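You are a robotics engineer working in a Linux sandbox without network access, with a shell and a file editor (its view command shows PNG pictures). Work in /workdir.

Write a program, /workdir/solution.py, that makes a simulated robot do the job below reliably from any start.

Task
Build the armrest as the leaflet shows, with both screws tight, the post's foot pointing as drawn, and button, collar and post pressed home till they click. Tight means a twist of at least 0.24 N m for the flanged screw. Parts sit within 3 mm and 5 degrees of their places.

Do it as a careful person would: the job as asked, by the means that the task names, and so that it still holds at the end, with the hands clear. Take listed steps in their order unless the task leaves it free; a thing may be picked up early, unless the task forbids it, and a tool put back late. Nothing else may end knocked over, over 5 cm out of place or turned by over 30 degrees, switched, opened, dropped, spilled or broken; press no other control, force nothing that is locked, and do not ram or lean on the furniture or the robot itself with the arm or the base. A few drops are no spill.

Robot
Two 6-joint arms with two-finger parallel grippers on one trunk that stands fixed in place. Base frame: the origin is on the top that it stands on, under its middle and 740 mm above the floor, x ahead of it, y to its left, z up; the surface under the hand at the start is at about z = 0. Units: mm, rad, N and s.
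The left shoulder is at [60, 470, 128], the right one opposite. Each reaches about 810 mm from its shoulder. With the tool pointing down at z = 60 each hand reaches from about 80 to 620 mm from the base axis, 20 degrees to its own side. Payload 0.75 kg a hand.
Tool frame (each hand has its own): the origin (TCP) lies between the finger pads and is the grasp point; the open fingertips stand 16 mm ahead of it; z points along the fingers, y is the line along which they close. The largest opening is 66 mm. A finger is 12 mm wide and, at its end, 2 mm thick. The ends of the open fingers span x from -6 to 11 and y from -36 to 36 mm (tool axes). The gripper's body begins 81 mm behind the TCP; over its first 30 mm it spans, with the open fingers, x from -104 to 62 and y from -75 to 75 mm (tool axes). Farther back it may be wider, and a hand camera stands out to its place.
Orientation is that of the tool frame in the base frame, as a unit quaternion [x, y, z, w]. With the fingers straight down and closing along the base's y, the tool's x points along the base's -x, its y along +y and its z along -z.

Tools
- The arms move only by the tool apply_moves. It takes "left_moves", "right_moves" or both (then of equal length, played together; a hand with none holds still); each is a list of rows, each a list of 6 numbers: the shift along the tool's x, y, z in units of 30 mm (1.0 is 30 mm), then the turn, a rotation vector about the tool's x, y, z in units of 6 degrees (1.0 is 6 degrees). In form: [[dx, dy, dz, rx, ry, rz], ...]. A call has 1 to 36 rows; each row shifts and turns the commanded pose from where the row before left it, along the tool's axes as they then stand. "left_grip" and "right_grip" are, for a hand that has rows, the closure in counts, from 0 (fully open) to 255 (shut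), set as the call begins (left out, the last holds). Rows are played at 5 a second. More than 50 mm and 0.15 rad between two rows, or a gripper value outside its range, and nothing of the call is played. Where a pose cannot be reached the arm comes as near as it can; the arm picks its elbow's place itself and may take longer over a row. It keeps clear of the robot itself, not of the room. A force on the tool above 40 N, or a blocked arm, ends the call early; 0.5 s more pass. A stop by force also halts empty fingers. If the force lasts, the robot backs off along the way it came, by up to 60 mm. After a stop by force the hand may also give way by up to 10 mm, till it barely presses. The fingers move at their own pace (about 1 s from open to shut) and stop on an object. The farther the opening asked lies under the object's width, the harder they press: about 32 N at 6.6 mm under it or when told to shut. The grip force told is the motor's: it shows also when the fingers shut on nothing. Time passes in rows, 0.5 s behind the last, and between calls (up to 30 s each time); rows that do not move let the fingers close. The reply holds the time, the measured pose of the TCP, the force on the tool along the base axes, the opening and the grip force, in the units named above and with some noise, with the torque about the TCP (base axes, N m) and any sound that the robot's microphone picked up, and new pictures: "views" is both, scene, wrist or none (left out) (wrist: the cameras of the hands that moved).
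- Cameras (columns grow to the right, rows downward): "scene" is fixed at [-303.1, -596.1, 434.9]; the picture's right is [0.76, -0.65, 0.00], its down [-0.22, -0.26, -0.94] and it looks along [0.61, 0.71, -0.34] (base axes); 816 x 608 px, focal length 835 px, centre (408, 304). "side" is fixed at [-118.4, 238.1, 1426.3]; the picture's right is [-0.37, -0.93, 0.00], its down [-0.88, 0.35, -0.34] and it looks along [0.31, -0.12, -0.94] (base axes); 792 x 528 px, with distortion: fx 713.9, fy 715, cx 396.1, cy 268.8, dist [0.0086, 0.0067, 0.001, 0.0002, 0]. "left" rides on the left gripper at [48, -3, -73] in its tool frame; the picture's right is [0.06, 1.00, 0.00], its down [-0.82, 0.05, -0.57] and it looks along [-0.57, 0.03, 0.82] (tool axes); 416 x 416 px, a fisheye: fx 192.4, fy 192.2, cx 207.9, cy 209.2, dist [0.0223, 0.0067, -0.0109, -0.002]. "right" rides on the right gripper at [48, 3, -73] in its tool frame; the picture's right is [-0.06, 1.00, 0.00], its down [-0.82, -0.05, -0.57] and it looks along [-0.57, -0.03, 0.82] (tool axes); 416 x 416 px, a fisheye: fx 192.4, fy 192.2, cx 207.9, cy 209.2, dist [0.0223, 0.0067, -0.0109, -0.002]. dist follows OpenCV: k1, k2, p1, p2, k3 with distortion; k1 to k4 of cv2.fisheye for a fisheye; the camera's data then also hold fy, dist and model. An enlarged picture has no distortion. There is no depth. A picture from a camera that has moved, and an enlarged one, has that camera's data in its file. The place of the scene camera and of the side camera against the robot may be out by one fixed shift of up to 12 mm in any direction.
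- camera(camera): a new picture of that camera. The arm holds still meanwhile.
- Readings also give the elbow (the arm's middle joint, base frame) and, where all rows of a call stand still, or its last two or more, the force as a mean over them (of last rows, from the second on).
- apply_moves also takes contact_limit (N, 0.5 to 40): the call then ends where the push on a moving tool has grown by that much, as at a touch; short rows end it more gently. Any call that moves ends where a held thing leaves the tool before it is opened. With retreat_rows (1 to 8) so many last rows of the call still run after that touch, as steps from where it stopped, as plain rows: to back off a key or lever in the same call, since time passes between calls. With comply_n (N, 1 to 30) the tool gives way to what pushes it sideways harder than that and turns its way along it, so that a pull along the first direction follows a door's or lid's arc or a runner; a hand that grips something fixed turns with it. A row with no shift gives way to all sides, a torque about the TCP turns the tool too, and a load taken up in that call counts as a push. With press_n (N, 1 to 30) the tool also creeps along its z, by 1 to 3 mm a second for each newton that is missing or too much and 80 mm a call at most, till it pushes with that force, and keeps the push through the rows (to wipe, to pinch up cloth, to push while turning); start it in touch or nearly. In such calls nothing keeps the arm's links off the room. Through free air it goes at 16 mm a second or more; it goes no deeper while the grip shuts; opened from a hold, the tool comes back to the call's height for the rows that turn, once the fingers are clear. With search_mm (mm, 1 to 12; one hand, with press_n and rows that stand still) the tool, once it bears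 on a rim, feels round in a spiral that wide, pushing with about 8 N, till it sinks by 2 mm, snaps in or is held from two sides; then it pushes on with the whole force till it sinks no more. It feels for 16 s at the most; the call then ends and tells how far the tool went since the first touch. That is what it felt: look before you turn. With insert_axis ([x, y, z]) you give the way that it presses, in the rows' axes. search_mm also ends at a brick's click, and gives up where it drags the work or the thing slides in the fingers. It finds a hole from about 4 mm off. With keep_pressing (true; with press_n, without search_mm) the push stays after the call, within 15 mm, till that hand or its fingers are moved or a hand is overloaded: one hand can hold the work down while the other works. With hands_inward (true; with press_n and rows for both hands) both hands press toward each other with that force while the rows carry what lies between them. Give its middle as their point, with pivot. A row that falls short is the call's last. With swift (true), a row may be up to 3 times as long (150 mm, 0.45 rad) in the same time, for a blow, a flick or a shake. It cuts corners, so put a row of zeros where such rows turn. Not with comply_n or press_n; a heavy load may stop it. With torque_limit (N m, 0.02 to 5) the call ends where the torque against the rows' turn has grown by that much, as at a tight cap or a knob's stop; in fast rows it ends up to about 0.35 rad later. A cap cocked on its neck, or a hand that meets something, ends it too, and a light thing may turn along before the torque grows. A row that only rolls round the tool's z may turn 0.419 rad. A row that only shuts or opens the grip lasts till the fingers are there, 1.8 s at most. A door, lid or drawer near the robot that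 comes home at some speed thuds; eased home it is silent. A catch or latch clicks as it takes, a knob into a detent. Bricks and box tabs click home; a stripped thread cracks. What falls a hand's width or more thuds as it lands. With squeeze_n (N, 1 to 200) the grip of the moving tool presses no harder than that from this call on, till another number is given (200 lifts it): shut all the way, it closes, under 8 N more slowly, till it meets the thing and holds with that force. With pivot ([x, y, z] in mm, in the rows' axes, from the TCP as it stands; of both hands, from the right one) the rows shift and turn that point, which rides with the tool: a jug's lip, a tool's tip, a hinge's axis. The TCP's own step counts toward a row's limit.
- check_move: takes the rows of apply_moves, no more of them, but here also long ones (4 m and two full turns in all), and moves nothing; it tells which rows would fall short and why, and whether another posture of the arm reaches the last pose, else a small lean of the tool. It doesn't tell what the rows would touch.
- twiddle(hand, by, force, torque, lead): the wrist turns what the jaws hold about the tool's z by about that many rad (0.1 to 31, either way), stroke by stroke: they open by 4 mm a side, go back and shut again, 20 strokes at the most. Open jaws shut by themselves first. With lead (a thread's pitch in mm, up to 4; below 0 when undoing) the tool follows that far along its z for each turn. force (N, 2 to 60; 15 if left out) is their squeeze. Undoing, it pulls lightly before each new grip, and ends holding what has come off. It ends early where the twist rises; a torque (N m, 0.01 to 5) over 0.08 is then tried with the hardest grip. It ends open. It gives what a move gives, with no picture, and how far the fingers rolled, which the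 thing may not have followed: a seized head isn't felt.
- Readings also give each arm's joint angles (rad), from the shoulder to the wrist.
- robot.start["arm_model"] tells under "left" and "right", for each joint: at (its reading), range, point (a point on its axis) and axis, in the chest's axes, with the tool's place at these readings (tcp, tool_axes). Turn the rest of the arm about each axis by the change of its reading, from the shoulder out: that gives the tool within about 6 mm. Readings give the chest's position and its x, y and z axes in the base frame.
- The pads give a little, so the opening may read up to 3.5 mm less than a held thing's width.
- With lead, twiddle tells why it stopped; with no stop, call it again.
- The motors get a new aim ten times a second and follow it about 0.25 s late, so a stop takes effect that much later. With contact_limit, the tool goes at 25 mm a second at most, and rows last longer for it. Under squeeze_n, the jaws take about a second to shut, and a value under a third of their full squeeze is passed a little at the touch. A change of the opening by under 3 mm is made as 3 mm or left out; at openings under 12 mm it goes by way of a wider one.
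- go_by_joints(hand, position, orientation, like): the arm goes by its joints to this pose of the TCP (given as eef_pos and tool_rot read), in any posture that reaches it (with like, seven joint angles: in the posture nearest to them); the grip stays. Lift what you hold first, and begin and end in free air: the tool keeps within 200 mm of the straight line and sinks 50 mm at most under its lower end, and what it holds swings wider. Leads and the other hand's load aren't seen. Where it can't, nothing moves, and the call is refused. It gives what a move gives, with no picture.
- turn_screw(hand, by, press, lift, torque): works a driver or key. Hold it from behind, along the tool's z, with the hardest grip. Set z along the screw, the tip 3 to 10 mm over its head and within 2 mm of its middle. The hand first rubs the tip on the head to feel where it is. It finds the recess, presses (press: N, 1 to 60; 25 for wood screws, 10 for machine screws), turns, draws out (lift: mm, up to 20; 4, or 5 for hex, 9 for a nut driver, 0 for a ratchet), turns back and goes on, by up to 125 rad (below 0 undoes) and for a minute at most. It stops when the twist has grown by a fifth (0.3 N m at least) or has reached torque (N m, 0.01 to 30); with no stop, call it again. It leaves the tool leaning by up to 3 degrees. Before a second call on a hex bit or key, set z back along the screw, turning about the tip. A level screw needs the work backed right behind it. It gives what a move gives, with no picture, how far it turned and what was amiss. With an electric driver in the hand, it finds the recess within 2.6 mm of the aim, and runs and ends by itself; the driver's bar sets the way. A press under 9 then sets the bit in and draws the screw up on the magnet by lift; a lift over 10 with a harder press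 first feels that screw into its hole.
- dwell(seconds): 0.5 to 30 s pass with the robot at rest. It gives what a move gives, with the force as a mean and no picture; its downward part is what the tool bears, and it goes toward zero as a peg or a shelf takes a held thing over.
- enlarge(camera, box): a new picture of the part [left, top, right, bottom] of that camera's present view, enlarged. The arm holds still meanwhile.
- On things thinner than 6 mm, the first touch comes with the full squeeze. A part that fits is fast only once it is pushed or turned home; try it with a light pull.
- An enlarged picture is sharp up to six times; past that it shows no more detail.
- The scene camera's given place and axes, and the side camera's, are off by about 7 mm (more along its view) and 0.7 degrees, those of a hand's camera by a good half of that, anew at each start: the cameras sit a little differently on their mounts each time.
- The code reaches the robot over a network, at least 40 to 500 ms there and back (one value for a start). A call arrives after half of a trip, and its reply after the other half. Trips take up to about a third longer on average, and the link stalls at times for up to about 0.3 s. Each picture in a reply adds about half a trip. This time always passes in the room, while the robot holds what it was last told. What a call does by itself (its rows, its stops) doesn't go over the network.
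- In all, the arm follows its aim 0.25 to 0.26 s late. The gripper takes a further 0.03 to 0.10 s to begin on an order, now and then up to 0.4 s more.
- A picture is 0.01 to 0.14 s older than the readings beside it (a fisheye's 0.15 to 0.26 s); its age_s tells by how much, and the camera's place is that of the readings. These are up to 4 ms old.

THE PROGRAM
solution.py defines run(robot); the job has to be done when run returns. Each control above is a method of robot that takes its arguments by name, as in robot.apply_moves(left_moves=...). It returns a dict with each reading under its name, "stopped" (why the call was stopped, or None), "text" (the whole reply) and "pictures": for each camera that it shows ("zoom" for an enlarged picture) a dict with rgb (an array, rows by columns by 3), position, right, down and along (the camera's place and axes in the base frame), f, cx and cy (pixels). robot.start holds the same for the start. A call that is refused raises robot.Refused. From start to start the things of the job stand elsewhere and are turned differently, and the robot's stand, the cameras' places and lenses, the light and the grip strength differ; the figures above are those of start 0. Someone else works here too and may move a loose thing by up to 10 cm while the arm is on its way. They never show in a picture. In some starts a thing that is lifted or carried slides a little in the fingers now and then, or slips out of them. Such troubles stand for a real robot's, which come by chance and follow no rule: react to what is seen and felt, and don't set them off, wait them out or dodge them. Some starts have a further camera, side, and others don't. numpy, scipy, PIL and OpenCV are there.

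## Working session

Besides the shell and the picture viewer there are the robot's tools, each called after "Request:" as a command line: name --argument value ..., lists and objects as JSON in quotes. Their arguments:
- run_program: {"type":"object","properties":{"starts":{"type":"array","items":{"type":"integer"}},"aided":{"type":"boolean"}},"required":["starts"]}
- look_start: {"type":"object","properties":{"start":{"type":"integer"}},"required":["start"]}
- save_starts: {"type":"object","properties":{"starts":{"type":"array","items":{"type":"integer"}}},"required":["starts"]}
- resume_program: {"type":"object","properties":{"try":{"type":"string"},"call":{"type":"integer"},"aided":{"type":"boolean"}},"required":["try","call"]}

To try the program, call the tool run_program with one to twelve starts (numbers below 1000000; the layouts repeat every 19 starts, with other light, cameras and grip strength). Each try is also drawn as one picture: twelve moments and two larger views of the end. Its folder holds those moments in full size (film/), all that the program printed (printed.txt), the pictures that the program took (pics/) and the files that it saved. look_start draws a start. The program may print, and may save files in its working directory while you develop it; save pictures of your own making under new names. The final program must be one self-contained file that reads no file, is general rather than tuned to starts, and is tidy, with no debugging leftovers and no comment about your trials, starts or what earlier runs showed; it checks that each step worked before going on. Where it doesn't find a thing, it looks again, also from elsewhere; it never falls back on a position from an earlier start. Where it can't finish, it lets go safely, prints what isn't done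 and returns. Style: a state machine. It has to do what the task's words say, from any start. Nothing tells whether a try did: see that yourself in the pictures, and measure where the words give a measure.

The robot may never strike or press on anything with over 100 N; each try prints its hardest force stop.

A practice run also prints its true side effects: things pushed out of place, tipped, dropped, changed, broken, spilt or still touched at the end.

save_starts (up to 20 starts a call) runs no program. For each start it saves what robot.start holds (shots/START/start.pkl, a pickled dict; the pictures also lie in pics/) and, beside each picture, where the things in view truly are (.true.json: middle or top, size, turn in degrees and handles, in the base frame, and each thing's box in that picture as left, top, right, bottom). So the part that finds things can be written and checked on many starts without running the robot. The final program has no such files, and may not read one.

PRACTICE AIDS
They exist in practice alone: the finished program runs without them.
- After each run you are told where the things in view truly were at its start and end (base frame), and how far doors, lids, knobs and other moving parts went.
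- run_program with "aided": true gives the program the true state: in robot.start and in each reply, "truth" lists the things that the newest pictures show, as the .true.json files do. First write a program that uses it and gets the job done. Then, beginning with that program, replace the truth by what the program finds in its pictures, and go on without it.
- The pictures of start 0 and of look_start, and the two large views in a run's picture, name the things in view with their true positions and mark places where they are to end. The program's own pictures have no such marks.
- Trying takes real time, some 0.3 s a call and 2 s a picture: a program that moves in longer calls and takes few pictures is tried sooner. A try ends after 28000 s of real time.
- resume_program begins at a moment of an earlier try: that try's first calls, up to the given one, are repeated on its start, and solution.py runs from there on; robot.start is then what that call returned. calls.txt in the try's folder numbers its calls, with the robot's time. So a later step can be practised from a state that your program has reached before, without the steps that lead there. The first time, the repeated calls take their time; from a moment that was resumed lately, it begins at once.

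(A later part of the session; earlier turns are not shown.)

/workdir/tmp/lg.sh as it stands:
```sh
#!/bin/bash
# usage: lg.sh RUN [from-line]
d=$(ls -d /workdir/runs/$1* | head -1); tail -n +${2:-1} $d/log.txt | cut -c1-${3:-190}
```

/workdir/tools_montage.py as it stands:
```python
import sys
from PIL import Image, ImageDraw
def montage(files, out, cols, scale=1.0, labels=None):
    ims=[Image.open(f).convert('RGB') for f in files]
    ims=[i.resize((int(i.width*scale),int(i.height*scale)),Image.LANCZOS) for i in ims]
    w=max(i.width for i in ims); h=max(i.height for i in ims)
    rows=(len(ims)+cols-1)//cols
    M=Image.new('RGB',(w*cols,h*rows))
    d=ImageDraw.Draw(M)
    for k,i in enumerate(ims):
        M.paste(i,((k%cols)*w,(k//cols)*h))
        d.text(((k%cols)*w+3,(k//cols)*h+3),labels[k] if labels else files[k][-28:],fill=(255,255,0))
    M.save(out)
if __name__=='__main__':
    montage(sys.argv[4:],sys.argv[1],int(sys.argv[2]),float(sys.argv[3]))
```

```bash
cd /workdir; tmp/lg.sh 039 1 170 | grep -v "refit\|^[0-9]* [0-9]*s hold" | head -150
```

```text
105 146s pick l sleeve 31.20 4.07 0.68 45
109 152s inspect l sleeve sh 0.70 n 792 sc 1.53 moved [-1.0 3.2 -0.3 -0.6 -1.1 0.4] p [300.8 421.9 50.6] tilt 4 ERR [-1.4 -2.0 0.6] yaw 164 tilt 0 z 0.0 #22
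  [110 apply_moves] stopped in row 5 (left hand): the force on the tool passed its limit at 48 N (the readings are from after the stop); the commanded pose is now the mea
110 TROUBLE SLEEVE m_hand.Stopped: the left hand was stopped: stopped in row 5 (left hand): the force on the tool passed its limit at 48 N (the readings are from after th
120 163s pick l sleeve 31.20 3.91 0.69 45
124 169s inspect l sleeve sh 0.72 n 745 sc 1.57 moved [3.6 0.2 -0.5 -0.3 1.2 -0.0] p [304.4 422.0 50.1] tilt 3 ERR [-0.80 -1.86 0.06] yaw 164 tilt 0 z 0.0 #24
126 173s at grasp l [-0.20 -0.45 -0.21] [0.1 -0.2 3.1]
128 176s closed l 31.00 31.90 31.20
129 178s leave l 0.10 0.45 39
148 198s lowered l -0.79 [-4.7 7.6 -3.0] [0.8 -0.3 -6.8]
149 199s slid l 0.34 [2.1 -5.6 3.4]
154 203s confirm l sleeve sh 0.71 n 761 sc 0.00 moved [0.54 0.40 -1.31 -0.14 -0.65 0.26] p [335.0 25.7 90.9] tilt 1 ERR [0.86 0.78 -1.14] yaw -90 tilt 0 z 42.0 #29
154 203s state  INSERT
checkpoint 154 INSERT real 58 cpu 5
154 203s pick r screw 20 2.27 1.37 34
159 222s inspect r screw sh 0.95 n 141 sc 1.87 moved [-1.0 0.0 -2.0 -1.8 0.2 -0.2] p [357.2 -200.8 6.1] tilt 1 ERR [-1.0 0.3 -2.9] yaw -156 tilt 0 z 0.0 #31
161 226s at grasp r [-0.20 -0.68 -0.25] [0.1 0.8 2.7]
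163 228s closed r 18.50 31.90 20
164 230s leave r 0.09 0.77 28
177 245s lowered r 0.32 [-2.8 -3.2 4.5] [-0.2 -0.4 -5.7]
182 249s confirm r screw sh 0.94 n 144 sc 0.00 moved [-0.40 -0.54 0.92 -0.27 -1.03 -0.00] p [333.8 -60.8 53.6] tilt 1 ERR [-0.39 0.31 -0.37] yaw 90 tilt 0 z 45.0 #36
182 249s state  INSERT
checkpoint 182 INSERT real 107 cpu 14
182 249s pick l screw 20 8.81 1.77 34
187 259s inspect l screw sh 0.94 n 148 sc 1.92 moved [0.0 0.7 -0.1 2.0 -2.0 0.7] p [459.3 51.7 7.9] tilt 0 ERR [0.09 -0.18 -1.12] yaw 33 tilt 0 z 0.0 #38
192 266s at grasp l [0.70 -0.34 -0.50] [0.70 -1.00 1.80]
194 268s closed l 18.50 32.30 20
195 270s leave l 10.04 1.08 28
206 282s lowered l 4.06 [0.1 0.4 10.0] [0.20 -0.04 -1.94]
207 285s rubbed l 3.95 [-0.6 0.8 11.3] [0.2 -0.4 -2.0]
214 291s lowered l 6.23 [-6.1 5.4 6.2] [-0.49 0.20 0.23]
215 294s rubbed l 6.01 [-2.3 1.3 8.7] [-0.12 -0.42 0.01]
224 303s lowered l 5.37 [-3.9 4.8 9.9] [0.18 0.48 -0.63]
225 306s rubbed l 5.24 [-2.2 3.6 11.2] [0.36 -0.09 -0.76]
234 314s lowered l 9.37 [-1.3 3.9 7.2] [2.7 -1.6 3.4]
235 316s rubbed l 9.37 [0.5 -0.4 9.1] [3.3 -2.5 3.4]
243 324s lowered l 5.65 [-1.1 1.7 8.4] [-2.0 2.7 -0.3]
245 328s rubbed l 5.43 [-0.2 0.0 12.5] [-1.4 2.1 -0.6]
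254 336s lowered l 2.36 [-1.0 1.8 7.2] [0.5 -1.1 -3.6]
259 340s confirm l screw sh 0.99 n 157 sc 0.00 moved [-0.6 -0.2 2.2 0.6 -0.8 0.0] p [334.7 109.4 54.6] tilt 1 ERR [-0.48 0.49 0.61] yaw 3 tilt 0 z 45.0 #53
259 340s state  RUN_DOWN
checkpoint 259 RUN_DOWN real 232 cpu 18
271 358s stroke r 60.44 [1.40 0.22 -0.40] [-0.2 -1.2 14.1] 0.00 9.80
273 362s stroke r 60.66 [2.3 0.6 -0.1] [-2.7 -5.2 12.3] 0.02 9.80
275 368s stroke r 60.65 [3.0 1.2 -0.1] [-0.8 -3.0 15.2] 0.04 9.80
277 372s stroke r 60.28 [2.6 1.0 -0.2] [-0.1 0.5 16.8] -0.01 9.50
279 377s stroke r 60.07 [2.1 0.7 -0.2] [-1.2 -3.5 15.1] 0.05 9.80
281 382s stroke r 60.46 [2.4 0.5 -0.4] [-3.2 -4.5 11.8] 0.04 9.80
283 386s stroke r 60.27 [2.2 0.6 -0.4] [-2.8 -3.6 13.5] 0.01 9.80
285 392s stroke r 60.09 [2.9 1.2 -0.6] [-1.5 -4.1 13.5] 0.00 9.50
287 396s stroke r 59.59 [2.7 0.7 -0.8] [-0.1 -1.2 14.6] 0.05 9.50
297 413s stroke r 59.60 [0.42 -0.06 -0.12] [-1.2 -2.6 12.3] 0.03 9.50
299 417s stroke r 59.26 [0.95 0.43 -0.63] [0.1 -2.3 15.5] 0.07 9.50
308 435s stroke r 58.98 [-0.20 0.28 -0.45] [-3.8 -3.2 10.3] 0.03 9.50
310 440s stroke r 58.87 [0.25 0.57 -0.46] [-0.1 -2.6 13.5] 0.05 9.50
312 445s stroke r 58.64 [0.74 1.29 -0.69] [-3.3 -5.1 11.7] -0.01 9.80
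324 464s stroke r 58.81 [-1.16 -0.47 -0.27] [-7.8 -9.5 11.6] 0.01 9.50
335 483s stroke r 58.55 [-0.04 0.14 -0.31] [-4.8 -3.4 10.3] 0.04 9.50
337 488s stroke r 58.31 [0.00 -0.16 -0.30] [-3.8 -4.9 11.5] 0.05 9.50
339 493s stroke r 58.33 [0.08 -0.06 -0.52] [-0.5 1.2 15.4] 0.08 9.50
341 498s stroke r 57.88 [-0.23 -0.38 -0.49] [-1.2 -1.8 13.5] 0.05 9.50
343 503s stroke r 57.88 [-0.58 -0.45 -0.68] [-2.9 -2.1 11.5] 0.07 9.50
353 521s stroke r 57.94 [0.91 -0.59 -0.09] [-0.3 -2.6 13.0] 0.03 9.50
355 525s stroke r 57.53 [1.04 -0.16 -0.53] [-3.4 -5.9 10.9] -0.01 9.50
357 530s stroke r 57.32 [1.01 -0.33 -0.73] [-2.2 -4.0 12.1] -0.02 9.50
359 535s stroke r 57.17 [1.86 0.46 -0.83] [-2.9 -4.4 12.9] 0.03 9.50
386 571s stroke l 56.35 [1.45 -0.32 0.19] [-0.2 0.9 8.0] 0.05 9.80
388 576s stroke l 56.30 [0.60 -1.11 0.11] [-1.1 1.3 7.5] 0.02 9.50
390 581s stroke l 55.69 [0.48 -1.07 -0.23] [-3.8 3.9 10.3] 0.00 9.50
392 586s stroke l 55.55 [1.19 -0.89 -0.59] [-1.3 1.9 8.0] 0.04 9.50
394 590s stroke l 55.27 [0.72 -1.20 -0.68] [-1.0 0.1 8.9] 0.05 9.50
396 595s stroke l 55.11 [0.92 -0.75 -1.17] [-0.7 1.3 10.3] 0.07 9.50
398 600s stroke l 54.90 [0.98 -1.34 -1.42] [0.7 -2.0 12.7] 0.04 9.80
400 605s stroke l 54.52 [1.24 -1.08 -1.62] [-0.1 -0.1 9.9] 0.05 9.80
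402 610s stroke l 54.30 [1.06 -1.28 -1.73] [0.3 -0.4 13.3] 0.05 9.50
418 631s stroke l 53.97 [1.19 0.20 -0.20] [-1.8 2.5 8.8] -0.01 9.50
420 636s stroke l 53.82 [0.11 -0.25 -0.46] [-1.0 3.2 13.6] 0.00 9.50
422 640s stroke l 53.22 [0.56 0.15 -0.73] [-3.9 4.2 11.4] -0.02 9.50
424 645s stroke l 52.81 [1.23 0.56 -1.02] [-0.7 0.0 11.2] 0.08 9.50
426 650s stroke l 52.63 [1.18 0.43 -1.03] [-1.2 2.0 11.5] 0.04 9.50
428 655s stroke l 52.55 [1.12 0.38 -1.59] [0.3 0.0 14.3] 0.03 9.50
430 660s stroke l 52.26 [1.56 0.67 -1.68] [1.3 -0.2 10.6] 0.06 9.80
432 664s stroke l 52.33 [1.70 0.84 -1.97] [0.6 0.3 12.9] 0.03 9.50
434 669s stroke l 51.68 [1.5 0.5 -2.3] [2.1 0.4 11.3] 0.05 9.80
443 685s stroke l 51.50 [0.53 0.31 0.02] [-3.4 2.7 14.0] 0.05 9.50
445 690s stroke l 51.50 [0.13 0.07 -0.12] [-4.2 4.9 16.5] 0.05 9.50
457 709s stroke l 51.42 [-0.41 -0.34 0.05] [-3.3 3.8 17.6] -0.02 9.50
462 719s state  TIGHTEN
checkpoint 462 TIGHTEN real 660 cpu 20
462 719s pick r screwdriver 33.40 17.61 0.50 47
467 726s inspect r screwdriver sh 0.92 n 561 sc 1.85 moved [1.5 -1.0 -2.9 0.0 0.0 -0.2] p [422.9 -293.9 9.4] tilt 88 ERR [-1.3 0.2 -5.6] yaw -24 tilt 0 z 0.0 #67
469 731s at grasp r [-0.31 0.47 -0.89] [0.8 0.0 2.5]
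471 733s closed r 31.50 32.20 33.40
484 750s turn r 2 [335.4 -57.8 59.3] [4.3 3.0 17.1] [-0.17 0.07 0.17] 31.50
485 752s turn r 9 [337.3 -59.7 58.2] [4.0 3.5 13.6] [0.13 -0.23 0.14] 31.50
486 754s turn r 15 [335.3 -61.7 57.9] [-1.7 -5.6 8.1] [-0.20 -0.05 0.09] 31.50
487 756s turn r 19 [334.1 -62.7 57.8] [1.1 -4.3 10.5] [0.04 -0.25 0.16] 31.50
488 757s turn r 21 [333.5 -62.4 57.9] [-0.8 -4.8 10.6] [-0.10 -0.23 0.13] 31.50
504 775s turn r 2 [335.2 -59.7 56.2] [5.7 3.0 13.9] [0.09 -0.13 0.13] 31.50
505 778s turn r 9 [335.3 -60.4 55.0] [5.7 3.9 10.4] [0.10 -0.28 0.13] 31.50
506 779s turn r 15 [332.7 -62.4 54.5] [-0.4 -6.7 5.0] [-0.15 -0.17 0.12] 31.50
507 781s turn r 19 [331.2 -61.9 54.8] [0.8 -4.8 6.4] [-0.01 -0.25 0.17] 31.50
508 782s turn r 21 [330.9 -61.8 54.8] [0.2 -5.6 7.0] [-0.16 -0.18 0.16] 31.50
523 800s turn r 2 [335.5 -61.0 54.2] [4.1 1.0 13.7] [-0.20 0.17 0.17] 31.00
524 802s turn r 9 [336.2 -59.8 54.1] [5.2 3.4 11.2] [0.17 -0.21 0.11] 31.00
525 803s turn r 15 [334.1 -62.2 53.6] [-1.8 -5.8 6.9] [-0.24 0.06 0.12] 31.00
526 805s turn r 19 [333.7 -62.1 53.5] [0.0 -5.7 7.1] [-0.08 -0.23 0.14] 31.00
527 806s turn r 21 [333.9 -61.8 53.7] [-0.6 -5.7 7.3] [-0.11 -0.16 0.15] 31.00
544 825s turn r 2 [336.1 -57.3 57.7] [4.4 3.0 14.7] [0.13 0.01 0.14] 31.00
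545 827s turn r 9 [337.3 -60.4 57.4] [4.4 4.0 10.7] [0.17 -0.28 0.10] 31.00
546 829s turn r 15 [336.0 -62.7 56.8] [-2.1 -5.4 6.7] [-0.28 -0.09 0.13] 31.00
547 831s turn r 19 [334.9 -62.8 56.8] [-0.3 -4.8 7.9] [-0.22 -0.25 0.09] 31.00
548 832s turn r 21 [334.4 -62.9 57.1] [0.7 -5.9 8.5] [-0.08 -0.22 0.12] 31.00
559 845s turn r 2 [335.5 -60.9 51.2] [4.8 3.3 11.0] [0.15 -0.07 0.10] 31.00
560 847s turn r 9 [335.8 -60.2 50.1] [3.7 2.3 10.8] [-0.18 -0.04 0.15] 31.00
561 849s turn r 15 [333.8 -62.4 49.4] [-0.3 -5.6 3.2] [-0.25 -0.04 0.18] 31.00
562 851s turn r 19 [332.6 -62.1 49.8] [-0.7 -5.8 4.0] [-0.11 -0.23 0.14] 31.00
563 852s turn r 21 [332.1 -61.9 49.9] [0.2 -5.5 5.7] [-0.11 -0.29 0.15] 31.00
578 868s turn r 2 [334.4 -60.4 50.1] [4.8 1.5 10.7] [-0.09 0.00 0.14] 31.00
579 870s turn r 9 [334.0 -60.3 49.9] [5.0 0.8 9.5] [-0.16 -0.12 0.16] 31.00
580 872s turn r 15 [332.3 -61.8 49.3] [0.1 -6.7 0.9] [-0.11 -0.29 0.13] 31.00
581 874s turn r 19 [329.9 -61.7 49.4] [0.1 -6.0 1.6] [-0.08 -0.20 0.21] 31.00
582 875s turn r 21 [329.1 -60.7 49.6] [0.2 -5.7 3.2] [-0.15 -0.24 0.14] 31.00
596 891s turn r 2 [335.0 -59.5 55.2] [4.2 3.5 13.8] [0.04 0.00 0.13] 31.00
597 893s turn r 9 [335.2 -59.8 54.7] [3.5 1.6 11.3] [-0.04 -0.10 0.07] 31.00
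598 895s turn r 15 [334.2 -62.0 53.8] [-0.6 -6.1 5.3] [-0.20 -0.18 0.13] 31.00
599 896s turn r 19 [333.6 -62.4 54.4] [0.5 -5.2 5.9] [-0.15 -0.38 0.12] 31.00
600 898s turn r 21 [333.2 -62.3 54.5] [0.0 -7.7 7.1] [-0.28 -0.26 0.13] 31.00
610 911s turn r 2 [334.6 -58.0 58.9] [3.8 1.1 17.4] [-0.20 0.08 0.12] 31.20
611 913s turn r 9 [335.7 -58.7 58.4] [4.4 2.6 13.2] [-0.02 -0.18 0.11] 31.00
612 915s turn r 15 [336.1 -60.4 57.8] [-1.3 -6.4 8.9] [-0.38 -0.08 0.20] 31.00
613 916s turn r 19 [335.9 -61.5 58.1] [1.0 -5.7 8.4] [-0.25 -0.40 0.16] 31.00
614 917s turn r 21 [335.8 -62.3 58.0] [0.1 -6.5 10.3] [-0.27 -0.23 0.13] 31.00
624 931s turn r 2 [333.8 -54.6 63.3] [4.1 3.7 18.0] [0.27 0.03 0.17] 31.00
625 933s turn r 9 [336.3 -56.3 62.0] [3.5 3.5 15.5] [0.10 -0.20 0.16] 31.00
626 935s turn r 15 [335.2 -59.1 61.6] [-2.0 -5.9 10.0] [-0.27 -0.12 0.12] 31.00
627 936s turn r 19 [336.2 -60.0 61.7] [0.4 -4.7 11.8] [-0.15 -0.36 0.12] 31.00
628 937s turn r 21 [336.2 -60.7 61.8] [0.3 -6.5 12.4] [-0.40 -0.29 0.15] 31.00
638 950s turn r 2 [333.6 -56.3 62.5] [3.9 2.2 19.3] [-0.01 0.09 0.15] 31.00
639 952s turn r 9 [336.2 -56.2 61.3] [4.0 3.5 14.8] [0.20 -0.19 0.09] 31.00
640 955s turn r 15 [334.9 -58.7 60.7] [-3.3 -6.0 10.6] [-0.30 0.02 0.13] 31.00
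641 956s turn r 19 [335.4 -59.6 60.6] [-0.2 -6.0 11.7] [-0.23 -0.26 0.16] 31.00
642 957s turn r 21 [335.7 -60.4 60.7] [-0.8 -5.4 11.6] [-0.22 -0.29 0.13] 31.00
654 972s turn r 2 [336.1 -55.9 63.5] [3.3 1.2 20.0] [-0.01 0.07 0.18] 31.00
655 974s turn r 9 [339.2 -55.5 63.4] [4.6 4.5 18.4] [0.16 -0.35 0.13] 31.00
656 976s turn r 15 [336.9 -58.9 63.1] [-1.9 -6.9 13.0] [-0.34 -0.02 0.09] 31.00
657 977s turn r 19 [338.7 -59.4 63.0] [0.9 -6.2 12.6] [-0.22 -0.44 0.17] 31.00
658 978s turn r 21 [337.5 -58.8 60.9] [-0.3 -5.8 14.6] [-0.32 -0.23 0.11] 31.00
669 992s turn r 2 [335.5 -53.9 62.1] [3.9 0.6 20.0] [-0.19 0.21 0.20] 31.00
670 994s turn r 9 [338.3 -56.1 62.2] [5.9 4.8 15.3] [0.32 -0.33 0.14] 31.00
```

```bash
cd /workdir; tmp/lg.sh 039 1 170 | awk '$1>=472 && $1<=660' | grep "hold" | cut -c1-150; cd runs/039_start0; ls n07*jpg n08*jpg | tr '\n' ' '
```

```text
478 742s hold r screwdriver sh 0.62 n 200 sc 0.00 moved [-0.42 -0.66 1.09 -0.12 0.07 0.01] p [334.5 -63.1 183.4] tilt 1 ERR [-1.7 4.0 1.4] yaw -61 til
481 746s hold r screwdriver sh 0.39 n 45 sc 0.00 moved [-0.58 0.23 0.87 0.22 -0.33 -0.04] p [334.2 -61.7 165.7] tilt 1 ERR [-3.0 4.4 1.7] yaw -45 tilt
494 765s hold r screwdriver sh 0.58 n 58 sc 0.00 moved [-0.8 2.5 -2.4 2.4 1.0 0.4] p [335.2 -58.9 163.2] tilt 3 ERR [-3.0 5.2 -0.8] yaw -27 tilt 89 z 
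514 790s hold r screwdriver sh 0.42 n 64 sc 0.00 moved [-0.75 0.68 -0.64 0.46 -0.60 -0.14] p [333.3 -60.7 166.1] tilt 2 ERR [-2.8 4.4 -1.9] yaw -27 ti
533 814s hold r screwdriver sh 0.64 n 76 sc 0.00 moved [-0.2 1.2 1.2 2.6 0.7 0.0] p [334.5 -61.0 167.0] tilt 3 ERR [-2.7 6.1 -1.0] yaw -92 tilt 89 z 6
554 840s hold r screwdriver sh 0.53 n 77 sc 0.00 moved [1.2 -1.4 -3.8 -0.2 0.2 -0.1] p [336.3 -63.6 162.9] tilt 1 ERR [-1.9 3.5 -5.1] yaw -72 tilt 87 
569 860s hold r screwdriver sh 0.61 n 87 sc 0.00 moved [-0.47 1.80 0.38 0.87 0.32 0.05] p [334.5 -60.2 165.8] tilt 2 ERR [-1.7 3.9 -5.2] yaw -70 tilt 
588 883s hold r screwdriver sh 0.64 n 90 sc 0.00 moved [0.8 1.9 5.6 0.9 0.3 0.4] p [334.0 -59.8 171.9] tilt 2 ERR [-0.1 3.3 -0.1] yaw -68 tilt 89 z 69
606 906s hold r screwdriver sh 0.71 n 98 sc 0.00 moved [0.1 -1.2 4.6 -0.5 0.1 -0.0] p [333.2 -61.9 171.3] tilt 1 ERR [0.0 2.2 4.3] yaw -65 tilt 87 z 6
620 925s hold r screwdriver sh 0.55 n 67 sc 0.00 moved [-0.4 -0.6 4.3 -1.8 -0.3 0.1] p [333.2 -62.1 171.0] tilt 1 ERR [-0.9 3.0 8.0] yaw -64 tilt 86 z
634 945s hold r screwdriver sh 0.56 n 71 sc 0.00 moved [0.67 -0.65 -0.05 -1.09 -0.24 -0.22] p [334.3 -62.2 166.3] tilt 1 ERR [-0.9 3.9 7.3] yaw -61 ti
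648 965s hold r screwdriver sh 0.64 n 70 sc 0.00 moved [0.6 -1.5 0.1 -2.1 -0.9 0.1] p [333.4 -61.5 166.0] tilt 2 ERR [-0.7 3.6 7.0] yaw -59 tilt 86 z 
n070_refit.jpg n071_hold.jpg n072_refit.jpg n073_hold.jpg n074_refit.jpg n075_hold.jpg n076_refit.jpg n077_hold.jpg n078_refit.jpg n079_hold.jpg n080_refit.jpg n081_hold.jpg n082_refit.jpg n083_hold.jpg n084_refit.jpg n085_hold.jpg n086_refit.jpg n087_hold.jpg n088_refit.jpg n089_hold.jpg 
```

```bash
cd /workdir/runs/039_start0; python ../../tools_montage.py /workdir/tmp/m.png 4 1.0 n071_hold.jpg n073_hold.jpg n079_hold.jpg n081_hold.jpg n085_hold.jpg n087_hold.jpg n089_hold.jpg n091_hold.jpg; ls pics | sed -n '1,2p;$p'
```

```text
121_zoom.json
121_zoom.png
786_zoom.png
```

View /workdir/tmp/m.png

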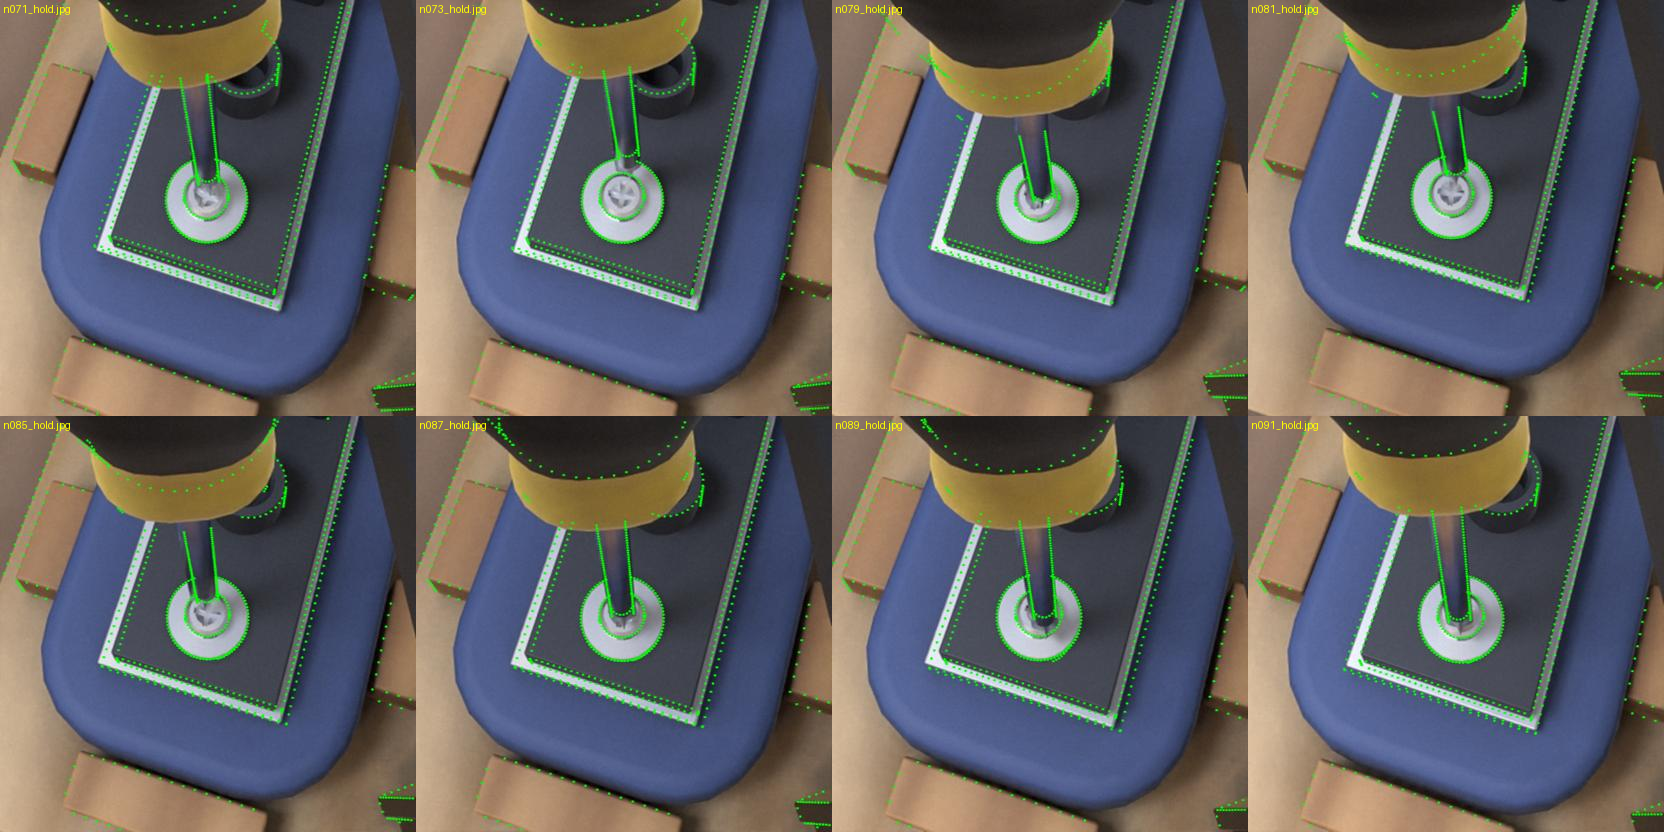

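```bash
cd /workdir; tmp/lg.sh 039 1 250 | awk '$1>=259' | grep "refit . screw" | awk '{print $1,$2,$4,$7,"p",$(NF-15),$(NF-14),$(NF-13),"|",$(NF-9),$(NF-8),$(NF-7),"yaw",$(NF-5),"z",$(NF-1)}' | tr '\n' ';' ; echo; tmp/lg.sh 039 1 230 | awk '$1>=672 || $2=="TROUBLE"' | grep -v "refit" | cut -c1-210 | tail -32
```

```text
259 340s l 0.97 p [335.5 108.9 52.4] | [0.34 0.04 -1.57] yaw 3 z 45.0;265 348s r 0.96 p [333.9 -60.3 52.7] | [-0.25 0.75 -1.26] yaw 90 z 45.0;291 404s r 0.95 p [335.1 -60.4 51.9] | [-0.03 0.70 -1.12] yaw -166 z 44.0;304 427s r 0.96 p [334.9 -60.4 51.6] | [-0.23 -0.30 -0.44] yaw 51 z 44.0;317 455s r 0.95 p [335.3 -60.1 50.9] | [0.10 0.02 -1.07] yaw -130 z 43.0;329 474s r 0.96 p [335.4 -60.1 50.9] | [0.18 -0.03 -1.15] yaw -174 z 43.0;348 513s r 0.96 p [335.3 -60.3 50.2] | [0.15 -0.18 -0.83] yaw -80 z 42.0;364 545s r 0.97 p [335.1 -60.3 49.4] | [-0.06 -0.17 -0.63] yaw -7 z 42.0;370 553s l 0.91 p [335.0 109.5 52.5] | [-0.16 -0.42 -1.54] yaw 4 z 45.0;406 617s l 0.91 p [334.4 109.0 50.4] | [0.18 0.05 -0.61] yaw -148 z 42.0;438 676s l 0.89 p [334.9 109.2 47.8] | [-0.28 0.31 -1.22] yaw 78 z 40.0;450 700s l 0.87 p [334.8 109.2 47.5] | [-0.33 0.26 -0.53] yaw -58 z 40.0;462 719s l 0.91 p [335.0 109.1 47.3] | [-0.17 0.19 -0.70] yaw -128 z 40.0;478 742s r 0.96 p [335.2 -60.5 49.4] | [0.07 0.59 -0.63] yaw -7 z 42.0;481 746s r 1.00 p [335.2 -60.5 49.4] | [0.03 0.57 -0.63] yaw -7 z 42.0;494 765s r 1.00 p [334.9 -60.5 49.4] | [-0.24 0.57 -0.62] yaw -81 z 41.0;514 790s r 0.98 p [335.1 -60.6 49.4] | [-0.10 0.47 -0.62] yaw -171 z 41.0;533 814s r 1.00 p [335.2 -60.4 49.4] | [0.01 -0.33 0.38] yaw 101 z 41.0;554 840s r 0.97 p [334.9 -60.5 49.4] | [-0.32 -0.39 0.37] yaw -2 z 41.0;569 860s r 0.98 p [333.9 -59.9 49.4] | [-0.29 0.22 0.37] yaw -78 z 40.0;588 883s r 0.97 p [333.2 -59.9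 49.4] | [0.01 0.15 0.37] yaw -168 z 40.0;606 906s r 0.99 p [333.5 -59.8 49.4] | [0.28 0.31 1.37] yaw 95 z 40.0;620 925s r 0.99 p [333.4 -60.0 49.4] | [0.21 0.14 1.37] yaw 3 z 40.0;634 945s r 0.96 p [333.3 -59.7 49.4] | [0.09 -0.55 1.37] yaw -89 z 39.0;648 965s r 0.99 p [334.8 -59.4 49.4] | [0.64 -0.27 1.36] yaw -136 z 39.0;664 986s r 0.99 p [335.1 -59.6 49.4] | [0.9 -0.5 2.4] yaw 131 z 39.0;679 1005s r 0.98 p [333.7 -58.6 49.4] | [-0.5 0.5 2.4] yaw 137 z 39.0;
  [110 apply_moves] stopped in row 5 (left hand): the force on the tool passed its limit at 48 N (the readings are from after the stop); the commanded pose is now the measured one None
110 TROUBLE SLEEVE m_hand.Stopped: the left hand was stopped: stopped in row 5 (left hand): the force on the tool passed its limit at 48 N (the readings are from after the stop); the commanded pose is now the m
checkpoint 154 INSERT real 58 cpu 5
checkpoint 182 INSERT real 107 cpu 14
checkpoint 259 RUN_DOWN real 232 cpu 18
checkpoint 462 TIGHTEN real 660 cpu 20
672 998s turn r 19 [337.5 -60.0 60.6] [1.5 -3.6 11.9] [-0.05 -0.56 0.33] 31.00
673 999s turn r 21 [336.6 -60.6 61.0] [0.1 -7.0 13.0] [-0.24 -0.37 0.81] 31.00
679 1005s hold r screwdriver sh 0.67 n 75 sc 0.00 moved [-1.8 -2.0 1.4 -1.6 1.5 -0.1] p [337.5 -53.9 165.3] tilt 4 ERR [1.3 2.2 9.3] yaw -131 tilt 83 z 52.0 #95
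679 TROUBLE TIGHTEN m_hand.Trouble: apply_moves was refused: row 1 steps farther than a row can; nothing moved ['call', 'f', 'call', '_answer', 'run', 'do_tighten', 'tighten', 'settle', 'step_joints', 'traced',
687 1020s hold r screwdriver sh 0.42 n 190 sc 0.00 moved [-3.1 -2.0 -3.9 1.4 -0.2 -1.4] p [228.0 -343.5 151.3] tilt 89 ERR [12.8 5.6 -26.7] yaw -94 tilt 23 z 123.0 #96
695 1032s hold r screwdriver sh 0.62 n 180 sc 0.00 moved [1.0 0.3 13.9 3.9 1.2 -11.9] p [341.4 -289.8 180.7] tilt 64 ERR [-13.8 -3.7 -12.3] yaw 5 tilt 32 z 166.0 #97
695 1032s pick r screwdriver 33.40 17.57 0.49 47
  [696 apply_moves] None thud
700 1042s inspect r screwdriver sh 0.20 n 104 sc 0.26 moved [35.7 -125.0 -126.2 -11.9 11.5 -40.6] p [454.5 -285.6 10.6] tilt 87 ERR [83.3 -54.5 0.6] yaw -26 tilt 143 z -24.0 #98
705 TROUBLE TIGHTEN m_hand.Trouble: apply_moves was refused: row 1 steps farther than a row can; nothing moved ['call', 'f', 'call', '_answer', 'run', 'do_tighten', 'fetch', 'search', 'glance', 'travel', 'drive
713 1062s hold r screwdriver sh 0.51 n 109 sc 0.00 moved [-27.0 -22.0 -21.4 -4.6 17.5 -30.2] p [377.2 -244.2 131.4] tilt 11 ERR [6.0 -13.1 121.4] yaw -26 tilt 143 z -24.0 #99
718 1068s hold r screwdriver sh 0.59 n 127 sc 0.00 moved [10.5 -7.2 -5.2 -6.2 -4.4 -3.5] p [425.2 -206.8 209.6] tilt 31 ERR [54.0 24.3 199.6] yaw -26 tilt 143 z -24.0 #100
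723 1076s hold r screwdriver sh 0.67 n 152 sc 0.00 moved [-2.1 19.1 -4.5 7.9 3.4 -0.6] p [353.7 -101.2 178.0] tilt 17 ERR [-17.5 129.9 168.0] yaw -26 tilt 143 z -24.0 #101
```

```bash
cd /workdir/runs/039_start0; awk '$1>=196 && $1<=225' trace.txt | cut -c1-215
```

```text
196 l 14 drive      da  -99 -506  711  -49 -220  382 |dq  -94 -557  697  -47 -209  382 |a-q   -2   -2    1   -1   -8   -1 |ld   -0  -21   -5   -2   -3    1 | [335.6 110.3 86.6] [0.9 -0.3 3.0] 0.02 18.5
197 l  1 look       da    0    0    0    0    0    0 |dq   -0    0    2    0   -2    0 |a-q   -2   -2   -1   -1   -6   -2 |ld   -0  -21   -5   -2   -3    1 | [335.2 110.4 85.9] [0.6 -0.1 2.4] -0.02 18.5
201 l  8 move       da   12   44   45  -33  -80   21 |dq    7   45   41  -31  -77   18 |a-q    3   -3    2   -3   -9    0 |ld    1  -19   -4   -1   -4   -2 | [334.2 107.6 57.7] [-0.4 -1.2 2.4] 0.04 18.5
202 l  1 study      da    0    0    0    0    0    0 |dq    0    1    1    0   -2    0 |a-q    3   -4    2   -3   -8    0 |ld    1  -19   -4   -1   -4   -2 | [334.2 107.6 57.2] [0.3 -0.9 2.6] 0.02 18.5
204 l  1 settle     da    0    9    0   15   -4  -10 |dq    2    8    1   12   -5  -14 |a-q    1   -3    1   -1   -7    4 |ld    1  -19   -4   -2   -3    3 | [335.7 109.8 55.2] [-0.60 0.20 2.00] 0.04 18.5
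205 l  1 settle     da   -4    0    0    0    0    8 |dq   -2    2   -0   -0   -1   11 |a-q   -2   -5    1   -0   -7    2 |ld    0  -19   -4   -2   -3    0 | [335.1 109.3 54.3] [-0.3 0.7 2.1] 0.01 18.5
206 l  3 lower      da    0   25    0    0    0    0 |dq   -1   13    2   -0   -4    0 |a-q   -1    7   -2   -0   -3    1 |ld    0  -19   -4   -2   -3    0 | [334.3 109.7 48.0] [0.1 0.4 10.0] 0.07 18.5
207 l 11 enter      da    0    0    0    0    0    0 |dq   -1    1   -1    1    0    4 |a-q   -1    6   -0   -1   -3   -2 |ld    0  -19   -4   -2   -3    0 | [334.3 109.4 47.9] [-0.6 0.8 11.3] 0.02 18.5
208 l  1 study      da    0    0    0    0    0    0 |dq   -1   -0    1    2   -0   -0 |a-q    0    6   -1   -2   -2   -2 |ld    0  -19   -4   -2   -3    0 | [334.1 109.5 47.9] [-0.3 0.8 11.1] 0.03 18.5
210 l  1 enter      da   -0  -25   -3    0   -1    2 |dq   -0   -0   -0    0    0    0 |a-q    0  -18   -4   -2   -3    0 |ld    0  -19   -4   -2   -3    0 | [333.5 109.8 49.7] [0.1 0.1 5.7] 0.02 18.5
211 l  1 enter      da    0  -24    0    0    0    0 |dq    1   -1   -0   -4    0    4 |a-q   -1  -42   -4    2   -3   -4 |ld    0  -19   -4   -2   -3    0 | [333.5 109.7 50.1] [3.6 -4.6 -1.1] 0.01 18.5
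212 l  2 settle     da   14   42  -33  -33   39   29 |dq   10    3  -22  -31   28   28 |a-q    2   -2  -15   -1    8   -2 |ld    0  -18   -6    0   -0   -3 | [333.5 108.5 54.4] [-4.0 5.1 0.9] -0.03 18.5
213 l  1 settle     da    2    0    0    0    0    0 |dq    2   -0    0   -0    0    3 |a-q    2   -2  -15   -0    7   -5 |ld    1  -18   -7    0    1   -3 | [334.3 109.2 54.5] [-1.6 2.7 -0.7] -0.02 18.5
214 l  3 lower      da    0   23    0    0    0    0 |dq    1   12   -4   -2    7   -5 |a-q    2    9  -11    1    1    0 |ld    1  -18   -7    0    1   -3 | [333.6 110.0 50.2] [-6.1 5.4 6.2] 0.01 18.5
215 l 11 enter      da    0    0    0    0    0    0 |dq    1    5   -8   -2    8    5 |a-q    1    4   -3    3   -7   -5 |ld    1  -18   -7    0    1   -3 | [334.0 109.4 50.0] [-2.3 1.3 8.7] 0.02 18.5
216 l  1 study      da    0    0    0    0    0    0 |dq   -0    0   -0   -0   -0   -0 |a-q    1    4   -3    3   -7   -5 |ld    1  -18   -7    0    1   -3 | [333.9 109.3 50.0] [-2.1 1.4 10.5] 0.02 18.5
218 l  1 enter      da   -1  -21   -5   -3    8    2 |dq    0   -0   -1   -0    2    4 |a-q    1  -17   -7    0   -1   -6 |ld    1  -18   -7    0    1   -3 | [334.4 109.2 50.0] [-0.90 1.60 -0.20] -0.03 18.5
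219 l  1 enter      da    0  -24    0    0    0    0 |dq   -0   -0   -2   -1    2    1 |a-q    1  -41   -5    1   -2   -8 |ld    1  -18   -7    0    1   -3 | [334.4 108.9 50.4] [3.0 -5.0 -0.8] 0.02 18.5
220 l  2 settle     da    0    0  -26    0   37   -1 |dq    0   -1  -16   -1   30   -5 |a-q    0  -40  -16    3    5   -4 |ld    1  -21   -9    0    0   -2 | [333.8 109.7 55.0] [0.7 -0.5 -3.9] 0.01 18.5
221 l  1 settle     da    0    0    0    0  -14    9 |dq    0   -0   -6    2    0    5 |a-q    0  -40  -10    0  -10    1 |ld    1  -23   -6    0   -2   -2 | [335.3 108.6 56.8] [-0.4 -0.7 -3.1] 0.02 18.5
222 l  1 settle     da    0   36    0    0   15  -13 |dq    1   -0   -1   -5    4   -2 |a-q   -1   -4   -9    5    2  -10 |ld    0  -21   -6    4   -3   -5 | [334.9 108.8 57.1] [-4.3 5.1 -1.2] -0.01 18.5
223 l  4 lower      da    0   27    0    0    0    0 |dq    0   17   -0    1    1   -2 |a-q   -1    6   -9    3    0   -8 |ld    0  -21   -6    4   -3   -5 | [334.1 110.2 49.4] [-2.3 3.0 4.8] 0.03 18.5
224 l  2 lower      da    0    6    0    0    0    0 |dq   -0    0   -0    1   -0   -0 |a-q   -1   12   -9    3    1   -8 |ld    0  -21   -6    4   -3   -5 | [334.3 110.3 49.3] [-3.9 4.8 9.9] 0.07 18.5
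225 l 11 enter      da    0    0    0    0    0    0 |dq   -1    4   -6    2    6   -5 |a-q    0    8   -3    0   -5   -3 |ld    0  -21   -6    4   -3   -5 | [334.4 109.7 49.2] [-2.2 3.6 11.2] 0.03 18.5
```

```bash
cd /workdir; tmp/lg.sh 039 1 170 | awk '$1>=196 && $1<=256' | grep "hold\|refit" | cut -c1-150; cd runs/039_start0; python ../../tools_montage.py /workdir/tmp/m.png 4 1.0 n042_hold.jpg n044_hold.jpg n046_hold.jpg n050_hold.jpg
```

```text
200 274s refit l pad sh 0.74 n 122 sc 0.00 moved [-0.30 -0.31 -0.05 -0.02 -0.00 0.05] p [334.0 24.4 43.7] tilt 0 ERR [-0.2 -0.5 12.7] yaw -90 tilt 0 z
200 274s hold l screw sh 0.92 n 108 sc 0.00 moved [0.8 -0.2 2.8 0.4 -1.6 0.0] p [336.1 110.0 96.6] tilt 2 ERR [0.92 0.08 -0.35] yaw 5 tilt 1 z 88.0 #4
203 279s refit l pad sh 0.61 n 30 sc 0.00 moved [0.02 0.33 0.02 0.01 -0.00 -0.00] p [334.0 24.8 43.7] tilt 0 ERR [-0.1 -0.1 12.7] yaw -90 tilt 0 z 12.
203 279s hold l screw sh 0.94 n 112 sc 0.00 moved [-1.01 0.47 1.52 0.01 0.46 -0.01] p [333.1 108.3 66.7] tilt 1 ERR [-0.02 0.35 0.75] yaw 5 tilt 1 z 5
209 286s refit l pad sh 1.00 n 10 sc 0.00 moved [0.85 0.35 0.01 0.00 0.00 -0.14] p [334.9 25.1 43.7] tilt 0 ERR [0.7 1.2 12.7] yaw -90 tilt 0 z 12.0 #
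209 286s hold l screw sh 0.86 n 86 sc 0.00 moved [0.29 -0.11 -0.48 -0.75 -1.99 0.02] p [334.4 109.4 55.4] tilt 2 ERR [0.25 0.45 0.39] yaw 4 tilt 1 z 4
217 295s refit l pad sh 0.75 n 9 sc 0.00 moved [1.26 -0.10 0.00 -0.00 0.00 -0.21] p [335.3 24.7 43.7] tilt 0 ERR [1.1 0.8 12.7] yaw -90 tilt 0 z 12.0 
217 295s hold l screw sh 0.91 n 96 sc 0.00 moved [1.2 -0.6 -2.3 -0.8 -1.6 0.0] p [335.2 108.7 55.7] tilt 2 ERR [0.05 -0.15 0.72] yaw 4 tilt 1 z 46.0 #
227 306s refit l pad sh 0.22 n 2 sc 0.00 moved [0.48 -1.01 0.00 0.00 0.00 -0.08] p [334.5 23.8 43.7] tilt 0 ERR [0.3 -0.2 12.7] yaw -90 tilt 0 z 12.0 
227 306s hold l screw sh 0.86 n 85 sc 0.00 moved [0.56 -0.25 -1.26 0.05 0.21 0.00] p [335.0 109.4 55.9] tilt 1 ERR [-0.22 0.48 0.88] yaw 5 tilt 1 z 46
237 317s refit l pad sh 0.49 n 30 sc 0.00 moved [0.97 -0.14 0.02 0.01 0.00 -0.16] p [335.0 24.6 43.7] tilt 0 ERR [0.8 0.7 12.7] yaw -90 tilt 0 z 12.0 
237 317s hold l screw sh 0.94 n 102 sc 0.00 moved [1.4 -0.7 -2.6 -0.2 -0.3 0.0] p [338.6 106.5 58.7] tilt 1 ERR [0.45 0.62 -0.27] yaw 4 tilt 1 z 50.0 
247 328s refit l pad sh 0.00 n 0 sc 0.00 moved [0.00 0.00 0.00 0.00 0.00 0.00] p [335.0 24.6 43.7] tilt 0 ERR [0.8 0.7 12.7] yaw -90 tilt 0 z 12.0 #51
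247 328s hold l screw sh 0.93 n 105 sc 0.00 moved [-0.10 0.07 0.28 0.64 0.86 -0.02] p [333.7 111.7 57.7] tilt 1 ERR [0.56 -0.22 -0.35] yaw 4 tilt 3 z 
```

View /workdir/tmp/m.png

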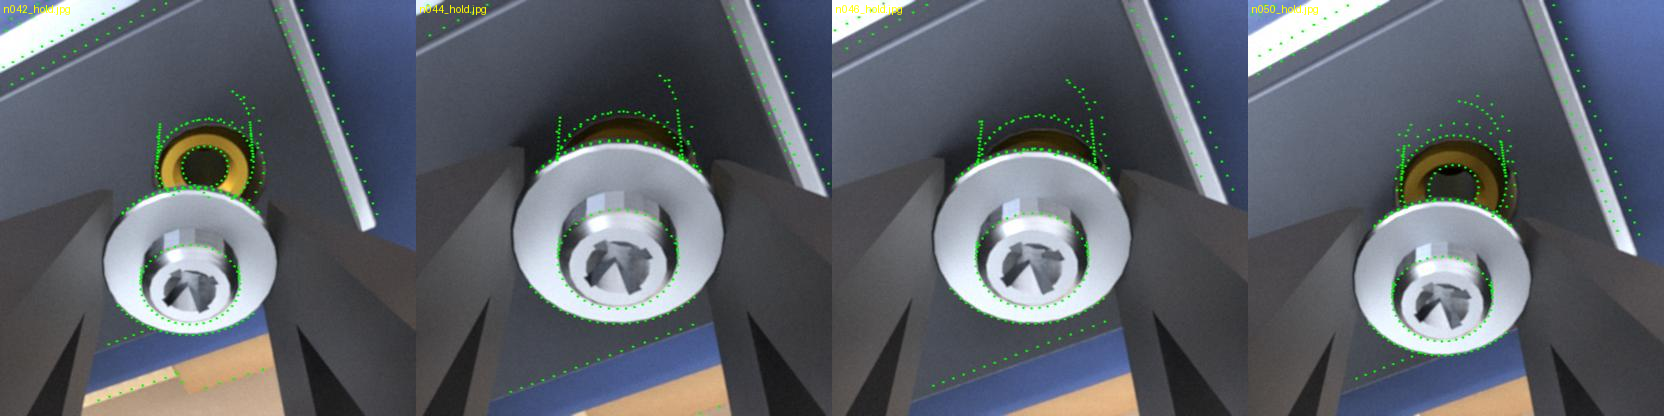

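```bash
cd /workdir/runs/039_start0; awk '($1>=266 && $1<=275) || ($1>=305 && $1<=313) || ($1>=322 && $1<=325)|| ($1>=384 && $1<=392)' trace.txt | sed 's/|ld[^|]*|/|/; s/  */ /g' | cut -c1-175
```

```text
266 r 5 move da 0 3 55 7 -60 -0 |dq 2 7 33 4 -49 -2 |a-q -2 -6 -3 1 -7 2 | [333.7 -62.6 62.1] [1.6 0.9 3.4] 0.00 18.5
267 r 1 settle da -3 0 0 0 0 7 |dq -1 2 1 0 -1 5 |a-q -4 -9 -4 1 -6 4 | [333.7 -63.0 60.6] [-1.1 -1.0 2.1] -0.02 18.5
268 r 1 settle da -1 -24 0 0 0 -8 |dq -0 0 2 -1 -3 0 |a-q -5 -32 -6 2 -4 -4 | [334.1 -63.2 60.1] [2.2 2.3 -1.0] -0.01 18.5
269 r 1 lower da 0 38 0 0 0 0 |dq 0 1 4 -0 -6 1 |a-q -5 4 -10 2 3 -6 | [334.1 -63.1 58.3] [-2.6 -3.8 5.6] 0.00 18.5
270 r 7 run_down da 0 14 0 0 0 -850 |dq -1 0 -0 2 -1 -850 |a-q -4 18 -9 1 3 -6 | [336.5 -61.6 58.4] [-0.5 -1.9 14.0] -0.01 10.2
271 r 6 run_down da 0 0 0 0 0 1700 |dq -2 3 -4 -1 1 1689 |a-q -2 15 -6 1 2 5 | [332.9 -61.7 57.9] [-0.2 -1.2 14.1] 0.00 9.8
272 r 9 run_down da 0 3 0 0 0 -1700 |dq 3 -1 0 3 6 -1689 |a-q -5 19 -6 -1 -4 -6 | [335.6 -61.7 58.5] [-5.8 -6.7 13.0] -0.01 17.5
273 r 6 run_down da 0 0 0 0 0 1700 |dq -3 3 -5 -3 -4 1679 |a-q -1 16 -1 2 0 15 | [333.8 -61.3 58.2] [-2.7 -5.2 12.3] 0.02 9.8
274 r 9 run_down da 0 2 0 0 0 -1700 |dq 5 -3 5 3 4 -1683 |a-q -6 22 -6 -1 -4 -2 | [335.0 -61.3 58.5] [-1.7 -2.0 16.4] 0.00 17.2
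275 r 6 run_down da 0 0 0 0 0 1700 |dq -5 5 -7 -4 -6 1691 |a-q -1 17 1 3 2 7 | [334.5 -60.7 58.2] [-0.8 -3.0 15.2] 0.04 9.8
305 r 5 move da 0 7 57 6 -72 0 |dq 0 -2 45 -0 -61 9 |a-q -4 -35 -3 3 -6 -3 | [335.5 -63.6 61.5] [4.9 5.6 -0.1] 0.00 17.8
306 r 2 lower da 0 42 0 0 0 0 |dq 0 5 5 -1 -7 2 |a-q -4 3 -9 4 1 -5 | [335.2 -63.9 57.3] [-1.8 -2.5 5.2] 0.01 17.8
307 r 7 run_down da 0 13 0 0 0 -850 |dq 1 -0 2 2 -2 -849 |a-q -5 16 -11 2 2 -7 | [336.8 -62.4 56.9] [-1.9 -2.4 10.3] -0.05 17.8
308 r 6 run_down da 0 0 0 0 0 1700 |dq -1 3 -6 -1 6 1690 |a-q -4 13 -5 3 -3 4 | [332.5 -62.5 56.9] [-3.8 -3.2 10.3] 0.03 9.5
309 r 9 run_down da 0 3 0 0 0 -1700 |dq 1 -2 3 3 -6 -1691 |a-q -4 17 -8 -1 3 -5 | [337.0 -61.6 56.8] [-6.0 -6.6 11.0] -0.05 19.0
310 r 6 run_down da 0 0 0 0 0 1700 |dq -2 3 -5 -2 6 1689 |a-q -3 15 -3 1 -3 6 | [333.0 -62.2 56.9] [-0.1 -2.6 13.5] 0.05 9.5
311 r 9 run_down da 0 1 0 0 0 -1700 |dq 3 -1 3 2 -3 -1690 |a-q -6 17 -6 -1 -0 -5 | [336.3 -61.4 56.5] [-4.5 -4.1 12.5] -0.10 18.5
312 r 6 run_down da 0 0 0 0 0 1700 |dq -3 2 -3 -2 -1 1680 |a-q -3 15 -3 1 1 15 | [333.5 -61.5 56.6] [-3.3 -5.1 11.7] -0.01 9.8
313 r 9 run_down da 0 0 0 0 0 -1700 |dq 5 -3 5 6 -1 -1680 |a-q -8 18 -8 -5 2 -5 | [334.8 -60.3 56.5] [-5.9 -6.4 12.8] -0.10 17.8
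322 r 2 lower da 0 40 0 0 0 0 |dq -0 5 0 -3 -9 7 |a-q -4 -1 -6 3 -3 -5 | [336.8 -62.7 56.8] [-1.0 -2.2 5.7] 0.03 17.8
323 r 7 run_down da 0 16 0 0 0 -850 |dq 1 0 -0 3 -2 -848 |a-q -4 15 -6 0 -1 -6 | [338.6 -60.6 56.8] [-4.2 -4.3 9.8] -0.05 18.0
324 r 6 run_down da 0 0 0 0 0 1700 |dq -0 2 -2 -2 9 1678 |a-q -4 14 -4 2 -11 16 | [333.1 -62.1 56.5] [-7.8 -9.5 11.6] 0.01 9.5
325 r 9 run_down da 0 2 0 0 0 -1700 |dq 2 -2 3 3 -11 -1677 |a-q -6 17 -7 -2 0 -7 | [337.7 -59.9 56.5] [-5.2 -3.0 10.5] 0.02 18.8
384 l 1 lower da 0 2 0 0 0 0 |dq 0 0 0 -0 -0 -0 |a-q 1 0 -1 -0 -3 -1 | [334.3 114.5 58.1] [-0.1 0.9 7.1] 0.02 18.5
385 l 7 run_down da 0 7 0 0 0 -850 |dq 1 1 -2 -3 3 -842 |a-q 0 7 1 3 -6 -8 | [331.9 113.5 58.4] [-4.2 4.5 8.0] -0.01 18.5
386 l 6 run_down da 0 0 0 0 0 1700 |dq -0 1 -2 5 -3 1682 |a-q 1 5 3 -2 -3 10 | [338.3 113.1 58.3] [-0.2 0.9 8.0] 0.05 9.8
387 l 9 run_down da 0 3 0 0 0 -1700 |dq 0 2 -3 -3 7 -1684 |a-q 0 6 7 1 -10 -7 | [332.5 113.2 58.4] [-4.2 5.9 8.9] -0.02 17.5
388 l 6 run_down da 0 0 0 0 0 1700 |dq -1 0 0 -0 -3 1684 |a-q 2 6 6 1 -6 10 | [337.4 112.3 58.2] [-1.1 1.3 7.5] 0.02 9.5
389 l 9 run_down da 0 2 0 0 0 -1700 |dq 0 -2 5 1 -3 -1682 |a-q 1 10 2 1 -3 -9 | [332.2 113.0 57.7] [-3.0 4.0 9.8] -0.04 18.5
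390 l 6 run_down da 0 0 0 0 0 1700 |dq -1 2 -3 -1 2 1680 |a-q 2 8 5 2 -5 12 | [337.3 112.3 57.8] [-3.8 3.9 10.3] 0.00 9.5
391 l 9 run_down da 0 -0 0 0 0 -1700 |dq 1 -2 3 -1 1 -1679 |a-q 1 9 2 2 -6 -9 | [331.6 113.4 57.6] [-3.4 4.8 8.8] -0.02 18.5
392 l 6 run_down da 0 0 0 0 0 1700 |dq 1 2 -3 1 -3 1676 |a-q 0 7 5 2 -3 15 | [338.0 112.5 57.5] [-1.3 1.9 8.0] 0.04 9.5
```

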